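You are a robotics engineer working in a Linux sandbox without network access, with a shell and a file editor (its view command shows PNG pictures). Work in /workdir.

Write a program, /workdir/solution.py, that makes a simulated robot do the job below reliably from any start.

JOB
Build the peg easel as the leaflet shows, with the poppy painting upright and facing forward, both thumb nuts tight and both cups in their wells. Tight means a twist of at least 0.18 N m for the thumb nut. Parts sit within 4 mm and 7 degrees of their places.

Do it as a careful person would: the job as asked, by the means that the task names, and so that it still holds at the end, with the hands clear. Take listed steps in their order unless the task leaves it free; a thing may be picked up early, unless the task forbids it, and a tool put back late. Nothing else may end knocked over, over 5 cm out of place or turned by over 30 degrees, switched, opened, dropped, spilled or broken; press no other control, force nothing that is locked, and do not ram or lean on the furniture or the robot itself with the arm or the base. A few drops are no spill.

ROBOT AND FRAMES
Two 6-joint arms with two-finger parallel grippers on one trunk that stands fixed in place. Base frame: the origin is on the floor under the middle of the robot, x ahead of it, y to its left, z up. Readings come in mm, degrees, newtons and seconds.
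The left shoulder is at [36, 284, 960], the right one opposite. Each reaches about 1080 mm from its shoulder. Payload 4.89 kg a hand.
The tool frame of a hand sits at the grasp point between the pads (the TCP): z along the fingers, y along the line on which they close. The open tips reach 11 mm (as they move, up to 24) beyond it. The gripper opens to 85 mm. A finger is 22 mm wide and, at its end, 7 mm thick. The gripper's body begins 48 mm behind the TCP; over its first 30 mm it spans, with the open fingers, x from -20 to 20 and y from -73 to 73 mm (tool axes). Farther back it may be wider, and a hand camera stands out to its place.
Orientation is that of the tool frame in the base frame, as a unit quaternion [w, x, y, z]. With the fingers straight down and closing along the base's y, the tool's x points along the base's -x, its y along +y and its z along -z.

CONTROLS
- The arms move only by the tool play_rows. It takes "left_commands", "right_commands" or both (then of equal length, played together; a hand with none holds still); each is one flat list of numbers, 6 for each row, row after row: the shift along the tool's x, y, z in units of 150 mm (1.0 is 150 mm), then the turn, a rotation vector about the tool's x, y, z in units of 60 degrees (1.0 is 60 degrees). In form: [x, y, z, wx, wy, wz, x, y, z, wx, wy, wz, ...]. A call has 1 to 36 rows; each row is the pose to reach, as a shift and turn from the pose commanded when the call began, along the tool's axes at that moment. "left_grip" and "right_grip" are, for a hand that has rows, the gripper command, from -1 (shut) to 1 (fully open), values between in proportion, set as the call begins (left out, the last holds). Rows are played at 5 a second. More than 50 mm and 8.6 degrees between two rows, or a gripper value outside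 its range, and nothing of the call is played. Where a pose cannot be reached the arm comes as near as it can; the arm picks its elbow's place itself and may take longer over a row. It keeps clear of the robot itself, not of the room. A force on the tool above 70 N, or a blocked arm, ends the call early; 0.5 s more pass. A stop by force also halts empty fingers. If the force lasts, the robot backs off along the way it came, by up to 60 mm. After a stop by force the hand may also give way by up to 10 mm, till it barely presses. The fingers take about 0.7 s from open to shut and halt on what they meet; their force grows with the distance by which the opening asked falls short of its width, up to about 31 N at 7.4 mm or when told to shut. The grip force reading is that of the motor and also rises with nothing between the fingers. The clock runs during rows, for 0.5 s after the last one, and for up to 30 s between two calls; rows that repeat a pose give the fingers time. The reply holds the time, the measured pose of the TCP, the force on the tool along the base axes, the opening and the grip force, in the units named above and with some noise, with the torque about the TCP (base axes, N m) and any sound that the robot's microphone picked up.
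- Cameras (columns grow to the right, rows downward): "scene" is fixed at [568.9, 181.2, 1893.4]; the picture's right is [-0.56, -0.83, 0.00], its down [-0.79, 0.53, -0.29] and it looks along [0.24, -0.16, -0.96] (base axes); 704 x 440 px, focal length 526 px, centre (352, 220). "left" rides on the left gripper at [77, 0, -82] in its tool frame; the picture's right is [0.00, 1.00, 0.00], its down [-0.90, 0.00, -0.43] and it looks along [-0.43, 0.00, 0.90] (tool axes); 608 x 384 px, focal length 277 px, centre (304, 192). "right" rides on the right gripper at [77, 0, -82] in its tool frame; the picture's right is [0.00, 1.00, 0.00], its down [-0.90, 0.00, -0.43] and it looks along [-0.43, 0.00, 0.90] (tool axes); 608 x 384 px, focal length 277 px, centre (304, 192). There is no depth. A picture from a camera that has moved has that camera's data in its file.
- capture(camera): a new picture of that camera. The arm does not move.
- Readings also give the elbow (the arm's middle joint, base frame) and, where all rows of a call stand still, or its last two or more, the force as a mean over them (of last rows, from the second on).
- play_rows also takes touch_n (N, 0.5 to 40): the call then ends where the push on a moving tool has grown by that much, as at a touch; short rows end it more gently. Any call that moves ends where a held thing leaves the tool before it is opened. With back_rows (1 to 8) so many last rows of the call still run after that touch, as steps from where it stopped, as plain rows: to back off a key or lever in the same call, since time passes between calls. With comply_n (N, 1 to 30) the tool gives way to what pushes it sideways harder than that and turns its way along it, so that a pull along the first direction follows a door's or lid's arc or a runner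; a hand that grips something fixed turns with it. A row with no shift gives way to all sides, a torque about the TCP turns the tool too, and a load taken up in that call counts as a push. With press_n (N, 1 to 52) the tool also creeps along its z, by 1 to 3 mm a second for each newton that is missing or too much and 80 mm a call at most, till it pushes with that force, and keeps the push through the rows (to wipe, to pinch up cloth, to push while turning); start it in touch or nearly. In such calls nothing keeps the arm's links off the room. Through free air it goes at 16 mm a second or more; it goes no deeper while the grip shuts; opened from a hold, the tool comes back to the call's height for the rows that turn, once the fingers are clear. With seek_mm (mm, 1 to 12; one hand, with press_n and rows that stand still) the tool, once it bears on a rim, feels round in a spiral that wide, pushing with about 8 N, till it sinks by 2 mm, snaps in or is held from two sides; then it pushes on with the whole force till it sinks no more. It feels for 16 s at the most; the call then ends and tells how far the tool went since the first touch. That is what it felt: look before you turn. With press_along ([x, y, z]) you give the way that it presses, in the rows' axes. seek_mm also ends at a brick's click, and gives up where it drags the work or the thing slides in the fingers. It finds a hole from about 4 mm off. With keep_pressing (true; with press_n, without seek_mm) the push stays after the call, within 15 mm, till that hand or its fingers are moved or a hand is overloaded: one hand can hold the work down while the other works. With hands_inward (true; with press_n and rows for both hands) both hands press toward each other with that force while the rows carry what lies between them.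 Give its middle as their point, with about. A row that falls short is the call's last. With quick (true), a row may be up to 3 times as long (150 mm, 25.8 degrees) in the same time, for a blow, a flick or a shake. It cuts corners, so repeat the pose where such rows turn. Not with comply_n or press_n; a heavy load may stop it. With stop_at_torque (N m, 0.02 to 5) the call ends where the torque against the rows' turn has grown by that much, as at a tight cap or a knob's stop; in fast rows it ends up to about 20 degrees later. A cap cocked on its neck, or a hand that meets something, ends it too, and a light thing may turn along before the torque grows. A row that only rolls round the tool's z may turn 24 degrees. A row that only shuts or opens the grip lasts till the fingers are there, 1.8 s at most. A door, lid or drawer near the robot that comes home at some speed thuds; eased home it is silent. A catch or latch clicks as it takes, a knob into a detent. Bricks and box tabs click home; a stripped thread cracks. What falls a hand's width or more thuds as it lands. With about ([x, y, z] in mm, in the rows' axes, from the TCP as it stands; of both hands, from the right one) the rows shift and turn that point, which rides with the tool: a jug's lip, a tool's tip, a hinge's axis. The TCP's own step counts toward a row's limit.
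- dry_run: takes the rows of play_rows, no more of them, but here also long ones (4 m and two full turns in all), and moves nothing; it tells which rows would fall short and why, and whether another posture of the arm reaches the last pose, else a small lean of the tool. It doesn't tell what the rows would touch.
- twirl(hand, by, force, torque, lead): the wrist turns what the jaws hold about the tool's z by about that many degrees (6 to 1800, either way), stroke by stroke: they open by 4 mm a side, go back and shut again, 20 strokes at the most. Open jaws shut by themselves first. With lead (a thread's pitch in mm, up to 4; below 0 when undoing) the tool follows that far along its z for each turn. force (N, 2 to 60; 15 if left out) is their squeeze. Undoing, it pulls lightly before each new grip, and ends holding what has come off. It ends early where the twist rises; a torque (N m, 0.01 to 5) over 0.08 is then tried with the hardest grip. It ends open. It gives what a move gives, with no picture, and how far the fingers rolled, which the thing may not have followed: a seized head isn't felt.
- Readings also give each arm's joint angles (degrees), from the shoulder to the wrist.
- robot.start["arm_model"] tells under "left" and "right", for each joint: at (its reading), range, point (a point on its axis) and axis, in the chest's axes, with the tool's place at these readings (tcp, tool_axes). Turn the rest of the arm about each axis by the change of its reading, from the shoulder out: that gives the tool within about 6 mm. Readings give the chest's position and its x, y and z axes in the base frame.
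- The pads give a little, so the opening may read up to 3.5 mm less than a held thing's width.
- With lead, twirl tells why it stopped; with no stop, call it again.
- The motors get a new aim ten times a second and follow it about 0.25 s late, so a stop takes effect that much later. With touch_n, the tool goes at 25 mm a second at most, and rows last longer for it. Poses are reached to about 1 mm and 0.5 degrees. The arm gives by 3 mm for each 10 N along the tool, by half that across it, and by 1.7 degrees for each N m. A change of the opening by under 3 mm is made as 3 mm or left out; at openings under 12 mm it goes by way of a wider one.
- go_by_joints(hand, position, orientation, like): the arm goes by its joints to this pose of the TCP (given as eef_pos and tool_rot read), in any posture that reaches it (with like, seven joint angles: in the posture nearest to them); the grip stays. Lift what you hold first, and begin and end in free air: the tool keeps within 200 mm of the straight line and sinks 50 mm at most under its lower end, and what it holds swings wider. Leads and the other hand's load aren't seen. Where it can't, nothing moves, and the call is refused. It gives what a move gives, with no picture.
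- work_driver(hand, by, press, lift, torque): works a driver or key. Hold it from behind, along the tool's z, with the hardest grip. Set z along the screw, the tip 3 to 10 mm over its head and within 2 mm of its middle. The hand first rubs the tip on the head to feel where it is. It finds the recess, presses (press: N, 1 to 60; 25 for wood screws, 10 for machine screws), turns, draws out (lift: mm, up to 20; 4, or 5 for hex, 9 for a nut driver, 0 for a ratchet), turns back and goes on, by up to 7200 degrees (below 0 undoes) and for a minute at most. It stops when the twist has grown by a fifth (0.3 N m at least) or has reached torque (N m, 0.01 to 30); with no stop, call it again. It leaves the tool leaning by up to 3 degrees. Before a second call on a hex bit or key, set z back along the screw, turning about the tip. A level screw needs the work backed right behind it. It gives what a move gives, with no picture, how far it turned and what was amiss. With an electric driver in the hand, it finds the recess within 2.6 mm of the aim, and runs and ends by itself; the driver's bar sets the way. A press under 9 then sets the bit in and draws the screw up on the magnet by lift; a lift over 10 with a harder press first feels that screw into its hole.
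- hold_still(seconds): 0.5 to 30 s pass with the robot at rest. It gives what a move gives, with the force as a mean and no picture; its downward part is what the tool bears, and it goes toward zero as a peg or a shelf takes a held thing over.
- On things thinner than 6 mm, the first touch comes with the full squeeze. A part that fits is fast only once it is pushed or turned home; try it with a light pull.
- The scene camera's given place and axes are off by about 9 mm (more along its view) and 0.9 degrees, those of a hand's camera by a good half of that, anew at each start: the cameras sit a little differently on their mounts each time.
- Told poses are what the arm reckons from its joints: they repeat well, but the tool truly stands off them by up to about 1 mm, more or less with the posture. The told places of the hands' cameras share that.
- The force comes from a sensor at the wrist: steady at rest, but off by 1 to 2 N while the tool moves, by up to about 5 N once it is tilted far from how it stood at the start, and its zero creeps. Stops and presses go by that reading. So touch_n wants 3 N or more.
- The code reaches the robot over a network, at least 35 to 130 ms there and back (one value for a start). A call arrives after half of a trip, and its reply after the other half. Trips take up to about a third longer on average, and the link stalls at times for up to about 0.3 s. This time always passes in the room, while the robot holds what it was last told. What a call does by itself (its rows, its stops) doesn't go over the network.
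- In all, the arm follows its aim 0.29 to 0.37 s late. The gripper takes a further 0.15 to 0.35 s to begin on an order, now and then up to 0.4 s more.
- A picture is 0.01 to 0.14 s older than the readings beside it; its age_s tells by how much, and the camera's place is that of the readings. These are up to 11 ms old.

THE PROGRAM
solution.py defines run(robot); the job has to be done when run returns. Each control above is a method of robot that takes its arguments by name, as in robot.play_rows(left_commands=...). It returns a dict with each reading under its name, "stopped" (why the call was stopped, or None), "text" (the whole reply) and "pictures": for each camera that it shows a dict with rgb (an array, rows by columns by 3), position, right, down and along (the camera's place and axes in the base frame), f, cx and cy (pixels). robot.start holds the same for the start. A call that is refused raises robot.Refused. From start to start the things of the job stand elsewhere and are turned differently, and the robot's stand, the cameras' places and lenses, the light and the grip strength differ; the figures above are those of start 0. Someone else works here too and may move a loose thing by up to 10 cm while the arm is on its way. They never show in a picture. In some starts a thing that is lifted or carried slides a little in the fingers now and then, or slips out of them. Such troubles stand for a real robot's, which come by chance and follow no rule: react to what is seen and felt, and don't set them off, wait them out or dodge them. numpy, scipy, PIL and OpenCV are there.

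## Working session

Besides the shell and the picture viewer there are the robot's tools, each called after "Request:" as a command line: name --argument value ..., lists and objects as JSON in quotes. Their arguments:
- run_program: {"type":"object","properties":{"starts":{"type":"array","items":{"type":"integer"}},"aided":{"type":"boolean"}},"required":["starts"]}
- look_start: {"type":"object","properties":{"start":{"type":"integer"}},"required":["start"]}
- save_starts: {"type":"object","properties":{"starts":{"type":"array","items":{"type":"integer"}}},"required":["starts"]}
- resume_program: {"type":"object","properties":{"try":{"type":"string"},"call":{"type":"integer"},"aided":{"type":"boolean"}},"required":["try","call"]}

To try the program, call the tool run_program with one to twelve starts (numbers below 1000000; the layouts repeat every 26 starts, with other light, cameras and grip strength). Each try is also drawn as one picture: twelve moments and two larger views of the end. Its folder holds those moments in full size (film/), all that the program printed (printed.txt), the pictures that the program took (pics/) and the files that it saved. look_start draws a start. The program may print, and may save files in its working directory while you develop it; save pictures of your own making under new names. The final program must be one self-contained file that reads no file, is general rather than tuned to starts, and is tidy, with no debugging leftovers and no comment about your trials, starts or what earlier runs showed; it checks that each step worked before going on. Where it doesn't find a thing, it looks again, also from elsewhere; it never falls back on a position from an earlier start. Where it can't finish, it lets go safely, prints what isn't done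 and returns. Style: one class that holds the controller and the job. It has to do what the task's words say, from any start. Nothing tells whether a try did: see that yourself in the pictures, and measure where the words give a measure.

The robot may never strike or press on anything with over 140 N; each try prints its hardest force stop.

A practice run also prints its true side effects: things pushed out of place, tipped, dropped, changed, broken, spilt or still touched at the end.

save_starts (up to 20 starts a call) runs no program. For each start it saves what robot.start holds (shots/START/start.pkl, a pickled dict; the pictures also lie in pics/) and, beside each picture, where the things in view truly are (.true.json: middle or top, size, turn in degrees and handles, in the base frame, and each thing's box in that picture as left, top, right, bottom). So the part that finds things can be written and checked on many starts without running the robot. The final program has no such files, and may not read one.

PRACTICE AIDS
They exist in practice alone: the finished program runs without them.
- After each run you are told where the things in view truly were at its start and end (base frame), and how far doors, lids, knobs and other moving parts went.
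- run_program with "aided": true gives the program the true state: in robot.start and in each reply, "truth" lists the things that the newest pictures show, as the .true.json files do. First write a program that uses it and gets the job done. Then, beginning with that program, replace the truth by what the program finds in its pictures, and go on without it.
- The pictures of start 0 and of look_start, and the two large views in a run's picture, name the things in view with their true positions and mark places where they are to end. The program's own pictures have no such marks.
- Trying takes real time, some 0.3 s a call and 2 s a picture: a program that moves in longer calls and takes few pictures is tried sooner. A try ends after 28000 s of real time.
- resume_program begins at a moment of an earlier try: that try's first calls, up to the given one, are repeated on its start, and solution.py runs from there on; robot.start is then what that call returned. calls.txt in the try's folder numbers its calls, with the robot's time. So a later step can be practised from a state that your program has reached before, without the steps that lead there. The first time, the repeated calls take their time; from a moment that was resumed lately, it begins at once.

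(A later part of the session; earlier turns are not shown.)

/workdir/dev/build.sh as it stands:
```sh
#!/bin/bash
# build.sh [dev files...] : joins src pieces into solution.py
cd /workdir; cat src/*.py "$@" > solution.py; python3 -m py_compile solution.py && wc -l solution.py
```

```bash
cd /workdir; cat dev/trace.py; cat dev/sum.sh; cat dev/tx.py; cat dev/t1.py; cat dev/lib.py; ls runs/062_start2014 | head -80
```

```text
# ======== development tracer
import pickle, time, os, traceback
np.set_printoptions(precision=2, suppress=True, linewidth=200)
COUNT = [0, 0]
KEEP = []; T0 = time.time()
def log(*a):
    with open('log.txt', 'a') as f: print(f"[{COUNT[0]}]", *a, file=f)
_print = print
def print(*a, **k):
    if not k: log('PRINT', *a)
    _print(*a, **k)
_call = EaselBuilder.call
def call(self, control, **k):
    COUNT[0] += 1
    r = _call(self, control, **k)
    if control == 'capture': COUNT[1] += 1
    extra = {a: (np.round(v, 2).tolist() if not isinstance(v, (str, bool)) else v) for a, v in k.items() if 'commands' not in a and a != 'camera'}
    side = 'left' if 'left_commands' in k or k.get('hand') == 'left' else 'right'
    sound = [l for l in r['text'].split('\n') if 'sound' in l.lower() or 'heard' in l.lower()]
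    if control != 'capture' and control != 'hold_still' and (r.get('stopped') or sound or any('grip' not in a for a in extra) or extra.get(side + '_grip') == -1):
        log('   ', side[0], control if control != 'play_rows' else '', extra, 'pos', np.array(self.reading[side + '_eef_pos']), 'F', np.array(self.reading[side + '_force']), 'T', np.array(self.reading[side + '_torque']),
            'gap', self.reading[side + '_finger_gap'], (r.get('stopped') or '').replace('the force on the tool changed by as much as was asked','TOUCH').split('; the commanded')[0][:250], *sound, {a: v for a, v in r.items() if not a.startswith(('left_', 'right_', 'chest', 'pictures', 'truth', 'text', 'stopped', 'left j', 'right j')) and a != 't'} or '')
    return r
EaselBuilder.call = call
def wrap(name, before=None, after=None):
    f = getattr(EaselBuilder, name)
    def g(self, *a, **k):
        if before: before(self, *a, **k)
        try: r = f(self, *a, **k)
        except Setback as e:
            if not getattr(e, 'told', 0): e.told = 1; log('SETBACK in', name, ':', e)
            raise
        except Exception as e:
            if not getattr(e, 'told', 0):
                import traceback; e.told = 1; log('SETBACK BUG in', name, ':', traceback.format_exc())
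            raise
        if after: after(self, r, *a, **k)
        return r
    setattr(EaselBuilder, name, g)
def overlay(b, p, things, scale=2):
    o = cv2.resize(p.rgb, None, fx=scale, fy=scale, interpolation=cv2.INTER_CUBIC)
    for t in things:
        m = b.match(p, t, 2.5)
        if m:
            for u, n, f, w in zip(m.pixels, m.normals, m.offsets, m.weights):
                cv2.circle(o, tuple(np.int32((u - n * f + .5) * scale)), 1, (0, 0, 255) if abs(f) < 1 and w > .3 else (255, 0, 255), -1)
    return o
def snap(b, pics, things, tag):
    if pics: cv2.imwrite(f'o{COUNT[0]:04d}_{tag}.jpg', np.hstack([overlay(b, p, things) for p in pics[:3]])[..., ::-1], [1, 85])
def slim(pics): return [Record(**{**vars(p), 'layers': {}}) for p in pics]
def state(b): return {k: v for k, v in vars(b).items() if k != 'robot'}
ALL_MODELS = [BASE, UPRIGHT, LEDGE, HOLDER, RAIL, PAINTING, PEG, NUT, CUP, BLOCK, BOARD, RACK]
class Pk(pickle.Pickler):
    def persistent_id(self, o): return next((m.name for m in ALL_MODELS if m is o), None)
class Un(pickle.Unpickler):
    def persistent_load(self, n): return next(m for m in ALL_MODELS if m.name == n)
def checkpoint(b, tag, extra=None):
    with open(f'c{COUNT[0]:04d}_{tag}.pkl', 'wb') as f: Pk(f).dump((state(b), COUNT[0], extra))
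def restore(b, path):
    st, COUNT[0], extra = Un(open(path, 'rb')).load(); vars(b).update(st); return extra
def yaw_of(T): return np.degrees(np.arctan2(T[1, 0], T[0, 0]))
def told(b, t): return f"{t.model.name} {b.middle(t)} yaw {yaw_of(b.where(t)):.1f} tilt {angle(b.where(t)[:3, 2], UP):.1f}"
wrap('take_stock', after=lambda b, r: (log('stock', b.table, [untwist(b.mount[s]) for s in SIDES]), checkpoint(b, 'stock')))
wrap('inspect', after=lambda b, r, t, s: (log('inspect', s, told(b, t), 'like', round(b.likeness(r, t), 2), len(r)), snap(b, r, [t], 'inspect_' + t.model.name)))
wrap('find_again', before=lambda b, t: log('FIND AGAIN', told(b, t)), after=lambda b, r, t: log('  found', told(b, t)))
wrap('grasp', before=lambda b, t, p, pics: log('grasp', p.side, t.model.name, 'cost', round(p.cost, 1), 'open', p.opening, 'tip', carry(p.grasp.pose, [0, 0, tip(p.grasp.width)]), 'z', p.grasp.pose[:3, 2], 'x', p.grasp.pose[:3, 0], 'DETOUR' * hasattr(p, 'place')))
_cap = EaselBuilder.capture
def capture(self, side):
    p = _cap(self, side); KEEP.append(p); del KEEP[:-4]; return p
EaselBuilder.capture = capture
G0 = {}
wrap('measure_grip', before=lambda b, s: G0.update(g=b.held[s].grip), after=lambda b, r, s: (log('  grip', 'like', round(r, 2), 'change', untwist(shift(z=-12) @ b.held[s].grip @ inverse(G0['g']) @ shift(z=12))), snap(b, KEEP[-1:], [b.held[s]], 'grip')))
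def fe0(b, pics, part=None):
    G0.update(g=part and (part.grip if part.seat is None else part.seat), b=b.base.pose)
    if KEEP_FITS and (part or not any(b.held.values())): checkpoint(b, 'fit', (slim(pics), part))
def fe1(b, r, pics, part=None):
    if part is None and any(b.held.values()): return
    ups = [t for t in b.all_of(UPRIGHT) if t.seat is not None]; h = [part] if part else []
    ch = '' if not part else untwist(shift(z=-12) @ part.grip @ inverse(G0['g']) @ shift(z=12)) if part.seat is None else untwist(inverse(part.meant) @ part.seat)
    log('  fit base', untwist(inverse(G0['b']) @ b.base.pose), 'part', ch, 'like', np.array([[b.likeness([p], t) for p in pics] for t in [b.base] + h]).ravel(),
        'tops', *[(inverse(MAST)[:3, :3] @ (carry(t.seat, [0, 0, 240]) - carry(t.meant, [0, 0, 240]))).round(1) for t in ups])
    snap(b, pics, b.family(b.base) + h, 'fit')
KEEP_FITS = False
wrap('fit_easel', fe0, fe1)
for n in ('travel', 'fetch', 'bring', 'move_base', 'align'): wrap(n)
def tr(b, *names):
    for t in b.reading.get('truth', []):
        if any(n in t['name'] for n in names) and 'board' not in t['name'] and 'leaflet' not in t['name']: log('    TRUE', t['name'], t['centre'], t['yaw'], t['tilt'], 'on mast', carry(inverse(b.base.pose @ MAST @ shift(z=-SOCKET_DEPTH)), t['centre']).round(1))

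wrap('fit_grip', before=lambda b, s, P: G0.update(g2=b.held[s].grip), after=lambda b, r, s, P: len(P) > 1 and log('  grip2', 'like', round(r, 2), 'change', untwist(shift(z=-12) @ b.held[s].grip @ inverse(G0['g2']) @ shift(z=12))))
def pl1(b, r, side, poses, gap=None, **k):
    if not r and not k and apart(b.tool(side), b.aim[side])[0] > 3: log('  SHORT', side, b.aim[side][:3, 3], apart(b.tool(side), b.aim[side]), *[l for l in b.reading['text'].split('\n') if 'row ' in l])
wrap('play', after=pl1)

def al1(b, r, side, task):
    log('  aligned', untwist(inverse(b.base.pose @ b.seat_of(task, task.twin, task.tight + 4)) @ b.held[side].pose))
wrap('align', after=al1)
wrap('advance', after=lambda b, r, side, task, *a, **k: log('  left', round(b.height_left(side, task), 1)))
wrap('enter', after=lambda b, r, side, task, feel: log('  entered', r, round(b.height_left(side, task), 1)))
def ex1(b, r, task):
    if r:
        h, m = b.offsets(task, b.where(task.part))
        log('EXAMINED', task.model.name, 'like', round(b.likeness(r, task.part), 2), 'height', round(h, 1), 'miss', length(m).round(1), 'lean', round(angle(task.part.seat[:3, 2], task.part.meant[:3, 2]), 1), 'HOME' if b.is_home(task) else 'not home'); snap(b, r, b.family(b.base), 'examine')
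    else: log('EXAMINED', task.model.name, 'GONE'); snap(b, KEEP[-3:], b.family(b.base), 'examine')
    tr(b, task.model.name)
wrap('examine', after=ex1)
wrap('install', before=lambda b, task: (log('=== install', task.model.name, 't', b.reading['t'], 'real', round(time.time() - T0)), checkpoint(b, 'install')))
wrap('move_base', before=lambda b, goal: (log('=== move base'), checkpoint(b, 'move')))
wrap('make_room', before=lambda b: log('MAKE ROOM'))
wrap('recover', before=lambda b, task, keep: checkpoint(b, 'recover'))
for n in ('observe', 'put_away', 'lay_down', 'take_hold_again', 'tighten', 'check_hold'): wrap(n)

wrap('survey', before=lambda b, jitter: log('survey; known', [t.model.name for t in b.things]))
wrap('review', before=lambda b: log('review'), after=lambda b, r: (log('reviewed', [t.done for t in b.tasks]), snap(b, KEEP[-2:], b.family(b.base), 'review')))
wrap('run', after=lambda b, r: log('END t', b.reading['t'], 'real', round(time.time() - T0), 'pics', COUNT[1]))
def pegs(b):
    M = inverse(b.base.pose @ MAST @ shift(z=-SOCKET_DEPTH))
    return [carry(M, t['centre']).round(1).tolist() for t in b.reading.get('truth', []) if t['name'] == 'easel peg']
def st1(b, r, side, goal, gap, sink=0, **k):
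    T = np.array(b.reading[side + '_torque']) @ b.aim[side][:3, :3]
    if gap > 30: log('     back t', b.reading['t'], 'j', b.reading[side + '_joint angles'][6])
    else: log('     stroke t', b.reading['t'], 'j', b.reading[side + '_joint angles'][6], 'Tz', round(T[2], 3), 'other F', b.force(OTHER[side]))
wrap('stroke', after=st1)
wrap('choose_hands', after=lambda b, p, t, *a: log('  hands', p.side, p.end, round(p.cost, 1), t.model.name, p.grasp.pose[:3, 2], p.grasp.pose[:3, 0], 'grip', inverse(p.grip)[:3, 2], inverse(p.grip)[:3, 0]))
wrap('pull_home', before=lambda b, t, p, h: log('PULL')); wrap('push_home', before=lambda b, t: log('PUSH'))
wrap('tighten', after=lambda b, r, t, p: log('  tightened', t.fast, 't', b.reading['t']))
wrap('capture', after=lambda b, r, s: b.tasks[3].done and pegs(b) and log('     pegs', b.reading['t'], pegs(b)))
wrap('choose_drag', after=lambda b, p, t: log('DRAG', told(b, t), p and (p.side, round(p.cost, 1), p.move, p.tool[:3, 2])))
def last_look(b, r, pics, thing, *a, **k):
    if sys._getframe(2).f_code.co_name == 'grasp': log('  last look', thing.model.name, np.array([b.likeness([p], thing) for p in pics]), 'points', round(b.agreement(pics[:1], thing)[1]))
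import sys
wrap('settle', after=last_look)
LATEST = []
wrap('capture', after=lambda b, r, s: LATEST.append(b.reading.get('truth', [])) or LATEST.__delitem__(slice(0, -3)))
NAME_OF = {'base': 'easel base', 'upright': 'easel upright', 'ledge': 'canvas ledge', 'holder': 'top canvas holder', 'rail': 'head rail', 'painting': 'poppy field painting', 'peg': 'easel peg', 'nut': 'thumb nut', 'cup': 'dipper cup'}
def verdict(b, r):
    if not b.base: return
    log('OWN base', b.base.pose[:2, 3], round(yaw_of(b.base.pose), 1), 'fast', [t.fast for t in b.tasks[8:10]])
    T = list(b.robot.capture(camera='scene').get('truth', [])) + [t for L in LATEST[::-1] for t in L]
    if not T: return
    q = next(t for t in T if t['name'] == 'easel base'); B = shift(*q['centre'][:2], 740) @ turn('z', q['yaw']); out = []; ok = True
    for task in b.tasks:
        P = B @ task.seat; c = carry(P, task.model.middle); C = [t for t in T if t['name'] == NAME_OF[task.model.name]]
        t = min(C, key=lambda t: length(c - t['centre']) // 15) if C else None
        if t is None or length(c - t['centre']) > 40: out.append(task.model.name + ' UNSEEN'); ok &= task.model is PEG; continue
        d, tilt = length(c - t['centre']), abs(t['tilt'] - angle(P[:3, 2], UP))
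        yaw = 0 if task.model.round else abs((t['yaw'] - q['yaw'] + 180) % 360 - 180)
        if task.model is UPRIGHT or task.model is RAIL: yaw = min(yaw, 180 - yaw)
        good = d < 4 and tilt < 7 and yaw < 7; ok &= good
        out.append(f"{task.model.name[:3]} {d:.1f}" + ('' if good else f" BAD tilt {tilt:.0f} yaw {yaw:.0f}"))
    log('VERDICT', 'OK' if ok else 'FAILED', ' | '.join(out))
wrap('run', after=verdict)
#!/bin/bash
# sum.sh TRY : short account of each start of a try
cd /workdir
for d in $(ls -d runs/$1_start* | sort -t t -k3 -n); do echo "## $d"; grep -E "SETBACK|END|VERDICT|FIND|DRAG|GONE|MAKE|DETOUR|Cannot|Not done|Traceback|ERROR" $d/log.txt | grep -v "PRINT Setback" | cut -c1-${2:-150} | awk '!s[substr($0,index($0,"]"))]++' | head -${3:-12}; done

def wake(robot, path):
    b = EaselBuilder(robot); reading = b.reading; restore(b, path); b.reading = reading; b.doubt = 0
    b.aim = {s: b.tool(s) for s in SIDES}
    return b
def truths(b):
    T = {}
    for t in b.reading.get('truth', []): T.setdefault(t['name'], []).append(t)
    return T
def probe(b, side, tag=''):
    p = b.capture(side); b.fit_easel([p]) if 0 else 0
    T = truths(b); out = []
    M = inverse(b.base.pose @ MAST @ shift(z=-SOCKET_DEPTH))
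    for n in ('easel peg', 'easel upright', 'canvas ledge', 'easel base', 'thumb nut'):
        for t in sorted(T.get(n, []), key=lambda t: t['centre'][1]):
            c = carry(M, t['centre'])
            if abs(c[0]) < 100: out.append(f"{n.split()[-1][:3]} {c.round(1)} {t['yaw']:.0f}/{t['tilt']}")
    log('PROBE', tag, ' | '.join(out)); return p
def prep():
    pass

def run(robot):
    b = wake(robot, CHECK)
    for t in b.tasks: t.unseen = t.checks = t.crept = 0
    b.doubt_pegs()
    b.secure_pegs()
    log([t.done for t in b.tasks], [t.crept for t in b.tasks])
CHECK = '/workdir/runs/041_start59/c0913_install.pkl'
import pickle,sys,types,time,glob; sys.path.insert(0,'/workdir'); sys.path.insert(0,'/workdir/dev')
open('/workdir/tmp/all.py','w').write(''.join(open(f).read() for f in sorted(glob.glob('/workdir/src/*.py'))))
exec(compile(''.join(open(f).read() for f in sorted(glob.glob('/workdir/src/*.py'))),'/workdir/tmp/all.py','exec'),globals())
from mont import mont,save
from truth import truth
np.set_printoptions(precision=2,suppress=True,linewidth=170)
def builder(s): return EaselBuilder(types.SimpleNamespace(start=pickle.load(open(f'/workdir/shots/{s%26}/start.pkl','rb'))))
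def draw(b,p,things,scale=2):
    o=cv2.resize(p.rgb,None,fx=scale,fy=scale,interpolation=cv2.INTER_CUBIC)
    for t in things:
        m=b.match(p,t,2.5)
        if m:
            for u,n,f,w in zip(m.pixels,m.normals,m.offsets,m.weights):
                cv2.circle(o,tuple(np.int32((u-n*f+.5)*scale)),1,(0,0,255) if abs(f)<1 and w>.3 else (255,0,0),-1)
    return o
def yaw_of(T): return np.degrees(np.arctan2(T[1,0],T[0,0]))
NAMES={'base':'easel base','upright':'easel upright','ledge':'canvas ledge','holder':'top canvas holder','rail':'head rail','painting':'poppy field painting','peg':'easel peg','nut':'thumb nut','cup':'dipper cup'}
MODELS={m.name:m for m in (BASE,UPRIGHT,LEDGE,HOLDER,RAIL,PAINTING,PEG,NUT,CUP,BLOCK,BOARD,RACK)}
def err(s,t):
    c=carry(t.pose,t.model.middle); T=[q for q in truth(s%26) if q['name']==NAMES.get(t.model.name) or (t.model is BOARD and 'board' in q['name'])]
    if not T: return f'{c}'
    q=min(T,key=lambda q:length(c-q['centre']))
    return f"{c-q['centre']} yaw {yaw_of(t.pose):.1f}/{q['yaw']} tilt {angle(t.pose[:3,2],UP):.0f}/{q['tilt']}"
def crop(b,p,t,size=200,dots=True,centre=None,radius=None):
    pose=b.pose_in(p,t); c=carry(pose,t.model.middle) if centre is None else centre
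    u,d=project(p,b.lens(p),c); r=(radius or t.model.radius*1.35)*p.f/max(d,1); k=size/(2*r)
    if d<30 or not(0<u[0]<608 and 0<u[1]<384): return None
    M=np.array([[k,0,size/2-k*u[0]],[0,k,size/2-k*u[1]]]); o=cv2.warpAffine(p.rgb,M,(size,size),flags=cv2.INTER_CUBIC)
    m=b.match(p,t,2.5) if dots else None
    if m:
        for q,n,f,w in zip(m.pixels,m.normals,m.offsets,m.weights):
            cv2.circle(o,tuple(np.int32(np.round(M@np.r_[q-n*f,1]))),1,(0,0,255) if abs(f)<1 and w>.3 else (255,0,255),-1)
    return o
def world(s):
    b=builder(s); b.mount,T=pickle.load(open(f'/workdir/tmp/w{s}.pkl','rb')); b.things=[b.new_thing(MODELS[n],p) for n,p in T]; b.base=b.things[0]; return b
class Un(pickle.Unpickler):
    def persistent_load(self, n): return MODELS[n]
def load(path):
    import solution
    st,n,extra=Un(open(path,'rb')).load(); b=builder(0); vars(b).update(st); return b,extra
def why(b,side,poses,gap,without=()):
    j,sp=b.solve_joints(side,poses); best=(99,)
    if sp.min()<3: return f'reach {sp.round()} {j[np.argmin(sp)].round()}'
    for k,pose in enumerate(poses):
        balls=b.body(side,pose,gap); balls[:,3]+=4*(balls[:,3]>12)
        h=(balls[:,2]-740-balls[:,3])*6; i=np.argmin(h)
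        if h[i]<best[0]: best=(round(h[i],1),'table',k,carry(inverse(pose),balls[i,:3]).round(),balls[i,3])
        for t in b.things:
            if any(t is w for w in without): continue
            for place,half,r in t.model.solids:
                d=(distances(balls[:,:3],b.where(t)@place,half,r)-balls[:,3])*(6 if t.model is BOARD else 1); i=np.argmin(d)
                if d[i]<best[0]: best=(round(d[i],1),t.model.name,k,carry(inverse(pose),balls[i,:3]).round(),balls[i,3])
    return best
import json
def pics_of(b,run,upto,first=1):
    out=[]
    for f in sorted(glob.glob(f'/workdir/runs/{run}/pics/*.png')):
        n,side=f.split('/')[-1][:-4].split('_')
        if side=='scene' or not first<=int(n)<=upto: continue
        s=json.load(open(f[:-4]+'.json')); told=frame(s['position'],s['along'],s['down']); o=OTHER[side]
        out.append(Record(side=side,rgb=cv2.imread(f)[...,::-1].copy(),f=s['f'],gap=85,layers={},centre=np.array([s['cx'],s['cy']])-.5,told=told,error=EYE,tools={side:told@inverse(LENS),o:b.rest_pose(o)},other=b.body(o,b.rest_pose(o),85),n=int(n)))
    return out
_load=load
def load(path):
    b,e=_load(path); vars(b).setdefault('berth',0); return b,e
_load2=load
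def load(path):
    b,e=_load2(path); vars(b).setdefault('gains',{s:np.ones(3) for s in SIDES}); return b,e
c0028_move.pkl
c0028_stock.pkl
c0051_install.pkl
c0130_install.pkl
c0191_install.pkl
c0252_install.pkl
c0323_move.pkl
c0372_install.pkl
c0414_install.pkl
c0488_recover.pkl
c0502_install.pkl
c0553_install.pkl
c0603_install.pkl
c0652_install.pkl
c0671_recover.pkl
c0690_install.pkl
c0736_recover.pkl
c0756_install.pkl
c0775_recover.pkl
c0799_install.pkl
c0807_recover.pkl
c0817_install.pkl
c0829_recover.pkl
c0839_install.pkl
c0851_recover.pkl
c0861_install.pkl
c0873_recover.pkl
c0884_install.pkl
calls.txt
film
film.png
log.txt
o0033_inspect_base.jpg
o0051_inspect_base.jpg
o0051_review.jpg
o0056_inspect_upright.jpg
o0075_inspect_upright.jpg
o0084_grip.jpg
o0087_grip.jpg
o0097_inspect_upright.jpg
o0106_grip.jpg
o0110_grip.jpg
o0113_fit.jpg
o0119_fit.jpg
o0122_fit.jpg
o0130_examine.jpg
o0130_fit.jpg
o0136_inspect_upright.jpg
o0145_grip.jpg
o0149_grip.jpg
o0154_fit.jpg
o0162_fit.jpg
o0166_fit.jpg
o0170_fit.jpg
o0173_fit.jpg
o0177_fit.jpg
o0191_examine.jpg
o0191_fit.jpg
o0198_inspect_peg.jpg
o0206_grip.jpg
o0210_grip.jpg
o0213_fit.jpg
o0219_fit.jpg
o0222_fit.jpg
o0225_fit.jpg
o0233_examine.jpg
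o0233_fit.jpg
o0252_examine.jpg
o0252_fit.jpg
o0264_inspect_peg.jpg
o0273_grip.jpg
o0276_grip.jpg
o0280_fit.jpg
o0288_fit.jpg
o0292_fit.jpg
o0295_fit.jpg
o0298_fit.jpg
o0306_examine.jpg
o0306_fit.jpg
o0323_examine.jpg
```

```bash
cd /workdir; dev/build.sh; awk 'length>120' solution.py | wc -l; python3 -m pyflakes solution.py 2>&1 | head; sed -n 1,60p solution.py
```

```text
2447 solution.py
0
python3.13: No module named pyflakes
"""Builds the peg easel of the leaflet with two arms, their hand cameras and their force sensors.

Lengths are in mm, angles in degrees, poses are 4 x 4 matrices. The base is first set with its front
to the robot, for the uprights and the pegs, and then turned round, so that its top leans into reach.
Parts are found by fitting the edges of their models to the pictures.
"""
from contextlib import contextmanager
from functools import lru_cache
from itertools import dropwhile, islice, product
from types import SimpleNamespace as Record

import cv2
import numpy as np
from scipy.sparse.csgraph import dijkstra
from scipy.spatial.transform import Rotation

EYE = np.eye(4)
UP = np.array([0.0, 0.0, 1.0])
SIDES = {"left": 1, "right": -1}
OTHER = {"left": "right", "right": "left"}


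# ---------------------------------------------------------------- poses

def shift(x=0.0, y=0.0, z=0.0):
    pose = np.eye(4)
    pose[:3, 3] = x, y, z
    return pose


def spin(vector):
    pose = np.eye(4)
    pose[:3, :3] = Rotation.from_rotvec(np.radians(vector)).as_matrix()
    return pose


def turn(axis, degrees):
    return spin(np.eye(3)["xyz".index(axis)] * degrees)


def twist(vector):
    return shift(*vector[:3]) @ spin(vector[3:])


def untwist(pose):
    return np.r_[pose[:3, 3], np.degrees(Rotation.from_matrix(pose[:3, :3]).as_rotvec())]


def inverse(pose):
    return np.linalg.inv(pose)


def carry(pose, points):
    return np.asarray(points, float) @ pose[:3, :3].T + pose[:3, 3]


def length(vectors):
    return np.linalg.norm(vectors, axis=-1)
```

Request:
run_program --starts '[5000,5001,5002,5003,5004,5005,5006,5007,5008,5009,5010,5011]' --aided false

```text
start 5000: the program ran to its end; ended at 2158 s after 1010 calls; force stops 0; side effects: none; picture: runs/063_start5000/film.png
truly, at the start (base frame, mm): easel base middle [819.0, -130.0, 770.0], turned -90.0 degrees; easel upright middle [816.0, 106.0, 754.0], turned -84.0 degrees; easel peg middle [853.0, 240.0, 772.0], turned -84.0 degrees; dipper cup middle [702.0, 160.0, 761.0], turned -84.0 degrees; easel upright middle [821.0, 50.0, 754.0], turned -84.0 degrees; easel peg middle [802.0, 224.0, 754.0], turned -97.0 degrees; dipper cup middle [657.0, -403.0, 761.0], turned -136.0 degrees; canvas ledge middle [786.0, -305.0, 760.0], turned 3.0 degrees; poppy field painting middle [797.0, -489.0, 811.0], turned -177.0 degrees; top canvas holder middle [836.0, -392.0, 757.0], turned 3.0 degrees; head rail middle [847.0, 169.0, 754.0], turned 6.0 degrees; thumb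 nut middle [813.0, 282.0, 751.0], turned 143.0 degrees; thumb nut middle [754.0, 266.0, 753.0], turned 178.0 degrees; ledge parts board middle [791.0, -394.0, 753.0], turned -87.0 degrees; upright parts board middle [809.0, 146.0, 758.0], turned -84.0 degrees
truly, at the end (base frame, mm): easel base middle [758.0, -129.0, 770.0], turned 77.0 degrees; easel upright middle [710.0, -179.0, 892.0], turned 76.0 degrees; dipper cup middle [845.0, -103.0, 775.0], turned 96.0 degrees; easel upright middle [737.0, -63.0, 892.0], turned 76.0 degrees; dipper cup middle [824.0, -191.0, 775.0], turned 166.0 degrees; canvas ledge middle [745.0, -126.0, 838.0], turned 77.0 degrees; poppy field painting middle [736.0, -124.0, 908.0], turned 77.0 degrees; top canvas holder middle [717.0, -120.0, 973.0], turned 77.0 degrees; head rail middle [699.0, -114.0, 1002.0], turned -103.0 degrees; thumb nut middle [712.0, -57.0, 1017.0], turned -83.0 degrees; thumb nut middle [684.0, -173.0, 1017.0], turned 58.0 degrees; ledge parts board middle [791.0, -394.0, 753.0], turned -87.0 degrees
Setback: the fingers missed the peg.
Setback: the fingers missed the peg.
Setback: the fingers missed the peg.
The easel is built.

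start 5001: the program ran to its end; ended at 1928 s after 945 calls; force stops 0; side effects: none; picture: runs/063_start5001/film.png
truly, at the start (base frame, mm): easel base middle [847.0, -71.0, 770.0], turned -91.0 degrees; easel upright middle [813.0, 155.0, 754.0], turned -90.0 degrees; easel peg middle [896.0, 334.0, 762.0], turned -146.0 degrees; dipper cup middle [705.0, 220.0, 761.0], turned -90.0 degrees; easel upright middle [813.0, 99.0, 754.0], turned -90.0 degrees; easel peg middle [893.0, 247.0, 754.0], turned -87.0 degrees; dipper cup middle [683.0, -320.0, 761.0], turned 179.0 degrees; canvas ledge middle [792.0, -252.0, 760.0], turned -1.0 degrees; poppy field painting middle [790.0, -436.0, 811.0], turned 179.0 degrees; top canvas holder middle [836.0, -342.0, 757.0], turned -1.0 degrees; head rail middle [650.0, 272.0, 752.0], turned 82.0 degrees; thumb nut middle [823.0, 253.0, 753.0], turned -112.0 degrees; thumb nut middle [843.0, 341.0, 747.0], turned -82.0 degrees; ledge parts board middle [791.0, -341.0, 753.0], turned -91.0 degrees; upright parts board middle [810.0, 195.0, 758.0], turned -90.0 degrees
truly, at the end (base frame, mm): easel base middle [757.0, -59.0, 770.0], turned 83.0 degrees; easel upright middle [728.0, 4.0, 892.0], turned 83.0 degrees; dipper cup middle [840.0, -23.0, 775.0], turned 162.0 degrees; easel upright middle [714.0, -114.0, 892.0], turned 83.0 degrees; dipper cup middle [830.0, -112.0, 775.0], turned 112.0 degrees; canvas ledge middle [743.0, -57.0, 838.0], turned 83.0 degrees; poppy field painting middle [734.0, -56.0, 908.0], turned 83.0 degrees; top canvas holder middle [715.0, -54.0, 973.0], turned 83.0 degrees; head rail middle [696.0, -52.0, 1002.0], turned -97.0 degrees; thumb nut middle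 [688.0, -111.0, 1017.0], turned 139.0 degrees; thumb nut middle [701.0, 7.0, 1017.0], turned -97.0 degrees; ledge parts board middle [791.0, -341.0, 753.0], turned -91.0 degrees
Setback: the peg is no longer where it was.
The easel is built.

start 5002: the program ran to its end; ended at 1737 s after 861 calls; force stops 0; side effects: none; picture: runs/063_start5002/film.png
truly, at the start (base frame, mm): easel base middle [876.0, -24.0, 770.0], turned -4.0 degrees; easel upright middle [863.0, 205.0, 754.0], turned -90.0 degrees; easel peg middle [824.0, 331.0, 754.0], turned -88.0 degrees; dipper cup middle [713.0, 259.0, 761.0], turned -78.0 degrees; easel upright middle [863.0, 149.0, 754.0], turned -90.0 degrees; easel peg middle [883.0, 391.0, 762.0], turned 128.0 degrees; dipper cup middle [721.0, -272.0, 761.0], turned 81.0 degrees; canvas ledge middle [859.0, -198.0, 760.0], turned 2.0 degrees; poppy field painting middle [864.0, -382.0, 811.0], turned -178.0 degrees; top canvas holder middle [906.0, -287.0, 757.0], turned 2.0 degrees; head rail middle [900.0, 265.0, 754.0], turned 0.0 degrees; thumb nut middle [968.0, 384.0, 747.0], turned -79.0 degrees; thumb nut middle [760.0, 382.0, 750.0], turned 139.0 degrees; ledge parts board middle [861.0, -287.0, 753.0], turned -88.0 degrees
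truly, at the end (base frame, mm): easel base middle [798.0, -9.0, 770.0], turned 87.0 degrees; easel upright middle [765.0, 53.0, 892.0], turned 87.0 degrees; dipper cup middle [879.0, 33.0, 775.0], turned 176.0 degrees; easel upright middle [760.0, -67.0, 892.0], turned 87.0 degrees; dipper cup middle [875.0, -57.0, 775.0], turned 18.0 degrees; canvas ledge middle [785.0, -8.0, 838.0], turned 87.0 degrees; poppy field painting middle [776.0, -7.0, 908.0], turned 87.0 degrees; top canvas holder middle [756.0, -8.0, 973.0], turned 87.0 degrees; head rail middle [738.0, -5.0, 1002.0], turned -93.0 degrees; thumb nut middle [739.0, 54.0, 1017.0], turned -108.0 degrees; thumb nut middle [733.0, -66.0, 1017.0], turned -59.0 degrees
The easel is built.

start 5003: the program ran to its end; ended at 2021 s after 958 calls; force stops 0; side effects: none; picture: runs/063_start5003/film.png
truly, at the start (base frame, mm): easel base middle [832.0, -27.0, 770.0], turned -90.0 degrees; easel upright middle [813.0, 205.0, 754.0], turned -90.0 degrees; easel peg middle [870.0, 305.0, 754.0], turned -79.0 degrees; dipper cup middle [690.0, 269.0, 761.0], turned -143.0 degrees; easel upright middle [813.0, 149.0, 754.0], turned -90.0 degrees; easel peg middle [845.0, 368.0, 754.0], turned -111.0 degrees; dipper cup middle [692.0, -294.0, 761.0], turned 56.0 degrees; canvas ledge middle [781.0, -213.0, 760.0], turned 6.0 degrees; poppy field painting middle [800.0, -396.0, 811.0], turned -174.0 degrees; top canvas holder middle [835.0, -298.0, 757.0], turned 6.0 degrees; head rail middle [850.0, 265.0, 754.0], turned 0.0 degrees; thumb nut middle [702.0, 327.0, 753.0], turned -106.0 degrees; thumb nut middle [915.0, 383.0, 750.0], turned -51.0 degrees; ledge parts board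 middle [790.0, -301.0, 753.0], turned -84.0 degrees; upright parts board middle [810.0, 245.0, 758.0], turned -90.0 degrees
truly, at the end (base frame, mm): easel base middle [757.0, -7.0, 770.0], turned 86.0 degrees; easel upright middle [725.0, 55.0, 892.0], turned 86.0 degrees; dipper cup middle [838.0, 32.0, 775.0], turned -86.0 degrees; easel upright middle [718.0, -65.0, 892.0], turned 86.0 degrees; dipper cup middle [832.0, -57.0, 775.0], turned -11.0 degrees; canvas ledge middle [744.0, -7.0, 838.0], turned 86.0 degrees; poppy field painting middle [734.0, -6.0, 908.0], turned 86.0 degrees; top canvas holder middle [715.0, -5.0, 973.0], turned 86.0 degrees; head rail middle [696.0, -4.0, 1002.0], turned -94.0 degrees; thumb nut middle [691.0, -63.0, 1017.0], turned 90.0 degrees; thumb nut middle [699.0, 56.0, 1017.0], turned 115.0 degrees; ledge parts board middle [790.0, -301.0, 753.0], turned -84.0 degrees
Setback: the left arm was stopped: stopped in row 6 (left hand): the held thing left the tool; the commanded pose is now the measured one.
The easel is built.

start 5004: the program ran to its end; ended at 2175 s after 1019 calls; force stops 0; side effects: none; picture: runs/063_start5004/film.png
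truly, at the start (base frame, mm): easel base middle [876.0, -131.0, 770.0], turned 9.0 degrees; easel upright middle [926.0, 102.0, 754.0], turned -87.0 degrees; easel peg middle [920.0, 219.0, 754.0], turned -106.0 degrees; dipper cup middle [815.0, 162.0, 761.0], turned -87.0 degrees; easel upright middle [929.0, 46.0, 754.0], turned -87.0 degrees; easel peg middle [780.0, 203.0, 754.0], turned 103.0 degrees; dipper cup middle [784.0, -401.0, 761.0], turned 95.0 degrees; canvas ledge middle [920.0, -313.0, 760.0], turned 1.0 degrees; poppy field painting middle [924.0, -497.0, 811.0], turned -179.0 degrees; top canvas holder middle [920.0, -397.0, 757.0], turned -1.0 degrees; head rail middle [960.0, 164.0, 754.0], turned 3.0 degrees; thumb nut middle [797.0, 261.0, 753.0], turned 3.0 degrees; thumb nut middle [927.0, 279.0, 750.0], turned 69.0 degrees
truly, at the end (base frame, mm): easel base middle [826.0, -123.0, 770.0], turned 76.0 degrees; easel upright middle [805.0, -56.0, 892.0], turned 76.0 degrees; dipper cup middle [912.0, -99.0, 775.0], turned 4.0 degrees; easel upright middle [777.0, -173.0, 892.0], turned 76.0 degrees; dipper cup middle [891.0, -185.0, 775.0], turned -146.0 degrees; canvas ledge middle [813.0, -120.0, 838.0], turned 76.0 degrees; poppy field painting middle [806.0, -119.0, 909.0], turned 76.0 degrees; top canvas holder middle [785.0, -112.0, 973.0], turned 76.0 degrees; head rail middle [767.0, -108.0, 1002.0], turned -104.0 degrees; thumb nut middle [751.0, -166.0, 1017.0], turned 72.0 degrees; thumb nut middle [779.0, -50.0, 1017.0], turned -104.0 degrees
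Setback: no clear way for the right hand.
The easel is built.

start 5005: the program ran to its end; ended at 1679 s after 823 calls; force stops 0; side effects: none; picture: runs/063_start5005/film.png
truly, at the start (base frame, mm): easel base middle [830.0, 65.0, 770.0], turned -85.0 degrees; easel upright middle [813.0, 305.0, 754.0], turned -90.0 degrees; easel peg middle [732.0, 390.0, 754.0], turned -36.0 degrees; dipper cup middle [649.0, 430.0, 759.0], turned 38.0 degrees; easel upright middle [813.0, 249.0, 754.0], turned -90.0 degrees; easel peg middle [710.0, 473.0, 754.0], turned -17.0 degrees; dipper cup middle [661.0, -168.0, 761.0], turned -178.0 degrees; canvas ledge middle [804.0, -114.0, 760.0], turned -1.0 degrees; poppy field painting middle [800.0, -298.0, 811.0], turned 179.0 degrees; top canvas holder middle [847.0, -205.0, 757.0], turned -1.0 degrees; head rail middle [850.0, 365.0, 754.0], turned 0.0 degrees; thumb nut middle [820.0, 429.0, 753.0], turned -176.0 degrees; thumb nut middle [858.0, 491.0, 747.0], turned 138.0 degrees; upright parts board middle [810.0, 345.0, 758.0], turned -90.0 degrees; ledge parts board middle [802.0, -203.0, 753.0], turned -91.0 degrees
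truly, at the end (base frame, mm): easel base middle [758.0, 91.0, 770.0], turned 97.0 degrees; easel upright middle [715.0, 147.0, 892.0], turned 96.0 degrees; easel peg middle [736.0, 149.0, 815.0], turned 95.0 degrees; dipper cup middle [830.0, 145.0, 775.0], turned 120.0 degrees; easel upright middle [729.0, 27.0, 892.0], turned 96.0 degrees; easel peg middle [750.0, 29.0, 815.0], turned 94.0 degrees; dipper cup middle [842.0, 55.0, 775.0], turned -82.0 degrees; canvas ledge middle [744.0, 89.0, 838.0], turned 97.0 degrees; poppy field painting middle [735.0, 88.0, 908.0], turned 96.0 degrees; top canvas holder middle [716.0, 86.0, 973.0], turned 96.0 degrees; head rail middle [697.0, 83.0, 1002.0], turned -83.0 degrees; thumb nut middle [703.0, 24.0, 1017.0], turned 71.0 degrees; thumb nut middle [689.0, 144.0, 1017.0], turned -50.0 degrees
The easel is built.

start 5006: the program ran to its end; ended at 1874 s after 916 calls; force stops 0; side effects: none; picture: runs/063_start5006/film.png
truly, at the start (base frame, mm): easel base middle [880.0, -30.0, 770.0], turned 83.0 degrees; easel upright middle [863.0, 205.0, 754.0], turned -90.0 degrees; easel peg middle [751.0, 393.0, 762.0], turned -162.0 degrees; dipper cup middle [779.0, 271.0, 761.0], turned 105.0 degrees; easel upright middle [863.0, 149.0, 754.0], turned -90.0 degrees; easel peg middle [797.0, 391.0, 762.0], turned -82.0 degrees; dipper cup middle [799.0, -326.0, 761.0], turned -92.0 degrees; canvas ledge middle [868.0, -214.0, 760.0], turned 1.0 degrees; poppy field painting middle [871.0, -398.0, 811.0], turned -179.0 degrees; top canvas holder middle [715.0, -173.0, 755.0], turned 93.0 degrees; head rail middle [900.0, 265.0, 754.0], turned 0.0 degrees; thumb nut middle [905.0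, 385.0, 747.0], turned 151.0 degrees; thumb nut middle [968.0, 380.0, 751.0], turned 90.0 degrees; upright parts board middle [860.0, 245.0, 758.0], turned -90.0 degrees; ledge parts board middle [869.0, -303.0, 753.0], turned -89.0 degrees
truly, at the end (base frame, mm): easel base middle [799.0, -9.0, 770.0], turned 87.0 degrees; easel upright middle [767.0, 52.0, 892.0], turned 86.0 degrees; dipper cup middle [880.0, 32.0, 775.0], turned -3.0 degrees; easel upright middle [761.0, -67.0, 892.0], turned 86.0 degrees; dipper cup middle [875.0, -58.0, 775.0], turned -95.0 degrees; canvas ledge middle [786.0, -8.0, 838.0], turned 87.0 degrees; poppy field painting middle [777.0, -7.0, 908.0], turned 87.0 degrees; top canvas holder middle [758.0, -7.0, 973.0], turned 87.0 degrees; head rail middle [739.0, -6.0, 1002.0], turned -93.0 degrees; thumb nut middle [735.0, -66.0, 1017.0], turned -3.0 degrees; thumb nut middle [741.0, 54.0, 1017.0], turned -127.0 degrees
The easel is built.

start 5007: the program ran to its end; ended at 1870 s after 879 calls; force stops 0; side effects: none; picture: runs/063_start5007/film.png
truly, at the start (base frame, mm): easel base middle [811.0, -126.0, 770.0], turned -92.0 degrees; easel upright middle [813.0, 105.0, 754.0], turned -90.0 degrees; easel peg middle [761.0, 366.0, 748.0], turned 89.0 degrees; dipper cup middle [653.0, 212.0, 759.0], turned 34.0 degrees; easel upright middle [813.0, 49.0, 754.0], turned -90.0 degrees; easel peg middle [877.0, 283.0, 762.0], turned -165.0 degrees; dipper cup middle [668.0, -422.0, 759.0], turned -154.0 degrees; canvas ledge middle [835.0, -309.0, 760.0], turned -3.0 degrees; poppy field painting middle [824.0, -492.0, 811.0], turned 177.0 degrees; top canvas holder middle [874.0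, -401.0, 757.0], turned -3.0 degrees; head rail middle [850.0, 165.0, 754.0], turned 0.0 degrees; thumb nut middle [797.0, 283.0, 747.0], turned -31.0 degrees; thumb nut middle [712.0, 294.0, 747.0], turned 57.0 degrees; upright parts board middle [810.0, 145.0, 758.0], turned -90.0 degrees
truly, at the end (base frame, mm): easel base middle [760.0, -118.0, 770.0], turned 76.0 degrees; easel upright middle [741.0, -52.0, 892.0], turned 75.0 degrees; dipper cup middle [847.0, -94.0, 775.0], turned 16.0 degrees; easel upright middle [712.0, -168.0, 892.0], turned 75.0 degrees; dipper cup middle [826.0, -181.0, 775.0], turned 133.0 degrees; canvas ledge middle [748.0, -115.0, 838.0], turned 76.0 degrees; poppy field painting middle [739.0, -112.0, 908.0], turned 76.0 degrees; top canvas holder middle [720.0, -108.0, 973.0], turned 76.0 degrees; head rail middle [702.0, -104.0, 1002.0], turned -104.0 degrees; thumb nut middle [715.0, -46.0, 1017.0], turned -145.0 degrees; thumb nut middle [686.0, -161.0, 1017.0], turned -146.0 degrees
The easel is built.

start 5008: the program ran to its end; ended at 1969 s after 934 calls; force stops 0; side effects: none; picture: runs/063_start5008/film.png
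truly, at the start (base frame, mm): easel base middle [919.0, -130.0, 770.0], turned -90.0 degrees; easel upright middle [913.0, 105.0, 754.0], turned -90.0 degrees; easel peg middle [764.0, 290.0, 762.0], turned -35.0 degrees; dipper cup middle [805.0, 170.0, 761.0], turned -90.0 degrees; easel upright middle [913.0, 49.0, 754.0], turned -90.0 degrees; easel peg middle [889.0, 287.0, 762.0], turned 15.0 degrees; dipper cup middle [765.0, -309.0, 759.0], turned 117.0 degrees; canvas ledge middle [922.0, -303.0, 760.0], turned 3.0 degrees; poppy field painting middle [931.0, -487.0, 811.0], turned -177.0 degrees; top canvas holder middle [971.0, -391.0, 757.0], turned 3.0 degrees; head rail middle [950.0, 165.0, 754.0], turned 0.0 degrees; thumb nut middle [809.0, 222.0, 753.0], turned -52.0 degrees; thumb nut middle [952.0, 293.0, 747.0], turned -143.0 degrees; ledge parts board middle [926.0, -392.0, 753.0], turned -87.0 degrees
truly, at the end (base frame, mm): easel base middle [826.0, -112.0, 770.0], turned 76.0 degrees; easel upright middle [805.0, -45.0, 892.0], turned 76.0 degrees; dipper cup middle [912.0, -88.0, 775.0], turned 2.0 degrees; easel upright middle [776.0, -162.0, 892.0], turned 76.0 degrees; dipper cup middle [891.0, -175.0, 775.0], turned 41.0 degrees; canvas ledge middle [812.0, -109.0, 838.0], turned 76.0 degrees; poppy field painting middle [804.0, -106.0, 908.0], turned 76.0 degrees; top canvas holder middle [784.0, -102.0, 973.0], turned 76.0 degrees; head rail middle [766.0, -98.0, 1002.0], turned -104.0 degrees; thumb nut middle [750.0, -155.0, 1017.0], turned -89.0 degrees; thumb nut middle [779.0, -39.0, 1017.0], turned 16.0 degrees
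The easel is built.

start 5009: the program ran to its end; ended at 1837 s after 847 calls; force stops 0; side effects: none; picture: runs/063_start5009/film.png
truly, at the start (base frame, mm): easel base middle [779.0, -72.0, 770.0], turned -93.0 degrees; easel upright middle [813.0, 155.0, 754.0], turned -90.0 degrees; easel peg middle [686.0, 268.0, 754.0], turned -18.0 degrees; dipper cup middle [705.0, 220.0, 761.0], turned -90.0 degrees; easel upright middle [813.0, 99.0, 754.0], turned -90.0 degrees; easel peg middle [771.0, 278.0, 754.0], turned -131.0 degrees; dipper cup middle [685.0, -361.0, 761.0], turned -54.0 degrees; canvas ledge middle [740.0, -248.0, 760.0], turned 172.0 degrees; poppy field painting middle [810.0, -450.0, 811.0], turned -180.0 degrees; top canvas holder middle [809.0, -340.0, 757.0], turned 3.0 degrees; head rail middle [850.0, 215.0, 754.0], turned 0.0 degrees; thumb nut middle [679.0, 339.0, 747.0], turned -85.0 degrees; thumb nut middle [865.0, 340.0, 747.0], turned -43.0 degrees
truly, at the end (base frame, mm): easel base middle [757.0, -64.0, 770.0], turned 80.0 degrees; easel upright middle [733.0, 1.0, 892.0], turned 80.0 degrees; dipper cup middle [842.0, -32.0, 775.0], turned 156.0 degrees; easel upright middle [713.0, -117.0, 892.0], turned 80.0 degrees; dipper cup middle [827.0, -121.0, 775.0], turned -124.0 degrees; canvas ledge middle [744.0, -61.0, 838.0], turned 80.0 degrees; poppy field painting middle [736.0, -59.0, 908.0], turned 80.0 degrees; top canvas holder middle [716.0, -57.0, 973.0], turned 80.0 degrees; head rail middle [698.0, -53.0, 1002.0], turned -100.0 degrees; thumb nut middle [707.0, 6.0, 1017.0], turned -107.0 degrees; thumb nut middle [687.0, -112.0, 1017.0], turned 110.0 degrees; ledge parts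 board middle [810.0, -355.0, 753.0], turned -90.0 degrees
Setback: the upright is no longer where it was.
The easel is built.

start 5010: the program ran to its end; ended at 2551 s after 1156 calls; force stops 0; side effects: none; picture: runs/063_start5010/film.png
truly, at the start (base frame, mm): easel base middle [929.0, -140.0, 770.0], turned 7.0 degrees; easel upright middle [913.0, 105.0, 754.0], turned -90.0 degrees; easel peg middle [771.0, 232.0, 754.0], turned 118.0 degrees; dipper cup middle [764.0, 165.0, 761.0], turned 94.0 degrees; easel upright middle [913.0, 49.0, 754.0], turned -90.0 degrees; easel peg middle [926.0, 210.0, 754.0], turned 174.0 degrees; dipper cup middle [802.0, -384.0, 761.0], turned -114.0 degrees; canvas ledge middle [910.0, -316.0, 760.0], turned 0.0 degrees; poppy field painting middle [910.0, -500.0, 811.0], turned 180.0 degrees; top canvas holder middle [955.0, -406.0, 757.0], turned 0.0 degrees; head rail middle [950.0, 165.0, 754.0], turned 0.0 degrees; thumb nut middle [787.0, 290.0, 747.0], turned 28.0 degrees; thumb nut middle [850.0, 237.0, 753.0], turned 79.0 degrees; upright parts board middle [910.0, 145.0, 758.0], turned -90.0 degrees; ledge parts board middle [910.0, -405.0, 753.0], turned -90.0 degrees
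truly, at the end (base frame, mm): easel base middle [829.0, -113.0, 770.0], turned 75.0 degrees; easel upright middle [809.0, -46.0, 892.0], turned 75.0 degrees; dipper cup middle [915.0, -90.0, 775.0], turned -175.0 degrees; easel upright middle [779.0, -162.0, 892.0], turned 75.0 degrees; dipper cup middle [894.0, -177.0, 775.0], turned -8.0 degrees; canvas ledge middle [816.0, -110.0, 838.0], turned 76.0 degrees; poppy field painting middle [807.0, -107.0, 908.0], turned 75.0 degrees; top canvas holder middle [787.0, -102.0, 973.0], turned 75.0 degrees; head rail middle [770.0, -97.0, 1002.0], turned -106.0 degrees; thumb nut middle [783.0, -40.0, 1017.0], turned 167.0 degrees; thumb nut middle [753.0, -155.0, 1017.0], turned -23.0 degrees
Setback: the right arm was stopped: stopped in row 7 (right hand): the held thing left the tool; the commanded pose is now the measured one.
Setback: the holder has left the fingers.
Setback: the left arm was stopped: stopped in row 5 (left hand): the held thing left the tool; the commanded pose is now the measured one.
Setback: the nut is no longer where it was.
Setback: the fingers missed the nut.
The easel is built.

start 5011: the program ran to its end; ended at 904 s after 391 calls; force stops 0; side effects: none; picture: runs/063_start5011/film.png
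truly, at the start (base frame, mm): easel base middle [907.0, -18.0, 770.0], turned -88.0 degrees; easel upright middle [863.0, 205.0, 754.0], turned -90.0 degrees; easel peg middle [719.0, 312.0, 754.0], turned 68.0 degrees; dipper cup middle [701.0, 252.0, 759.0], turned -58.0 degrees; easel upright middle [863.0, 149.0, 754.0], turned -90.0 degrees; easel peg middle [950.0, 374.0, 754.0], turned -13.0 degrees; dipper cup middle [704.0, -225.0, 758.0], turned 159.0 degrees; canvas ledge middle [867.0, -209.0, 760.0], turned -5.0 degrees; poppy field painting middle [852.0, -393.0, 811.0], turned 175.0 degrees; top canvas holder middle [824.0, -300.0, 757.0], turned -177.0 degrees; head rail middle [897.0, 256.0, 754.0], turned 176.0 degrees; thumb nut middle [873.0, 308.0, 753.0], turned -81.0 degrees; thumb nut middle [754.0, 383.0, 747.0], turned 119.0 degrees; ledge parts board middle [860.0, -298.0, 753.0], turned -95.0 degrees
truly, at the end (base frame, mm): easel base middle [804.0, -44.0, 770.0], turned -90.0 degrees; easel upright middle [840.0, -104.0, 892.0], turned -90.0 degrees; easel peg middle [819.0, -104.0, 815.0], turned -92.0 degrees; dipper cup middle [701.0, 252.0, 759.0], turned -58.0 degrees; easel upright middle [840.0, 16.0, 892.0], turned -90.0 degrees; easel peg middle [952.0, 373.0, 754.0], turned -13.0 degrees; dipper cup middle [704.0, -225.0, 758.0], turned 159.0 degrees; canvas ledge middle [867.0, -209.0, 760.0], turned -5.0 degrees; poppy field painting middle [852.0, -393.0, 811.0], turned 175.0 degrees; top canvas holder middle [824.0, -300.0, 757.0], turned -177.0 degrees; head rail middle [897.0, 256.0, 754.0], turned 176.0 degrees; thumb nut middle [873.0, 308.0, 753.0], turned -81.0 degrees; thumb nut middle [754.0, 383.0, 747.0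], turned 119.0 degrees
Setback: the fingers met something on their way to the peg.
Setback: the fingers met something on their way to the peg.
Setback: the fingers met something on their way to the peg.
Setback: the fingers met something on their way to the peg.
Setback: the fingers met something on their way to the peg.
Setback: the fingers met something on their way to the peg.
Setback: the fingers met something on their way to the peg.
Setback: the fingers met something on their way to the peg.
Cannot go on: too many setbacks.
Not done: peg, ledge, painting, holder, rail, nut, nut, cup, cup
```

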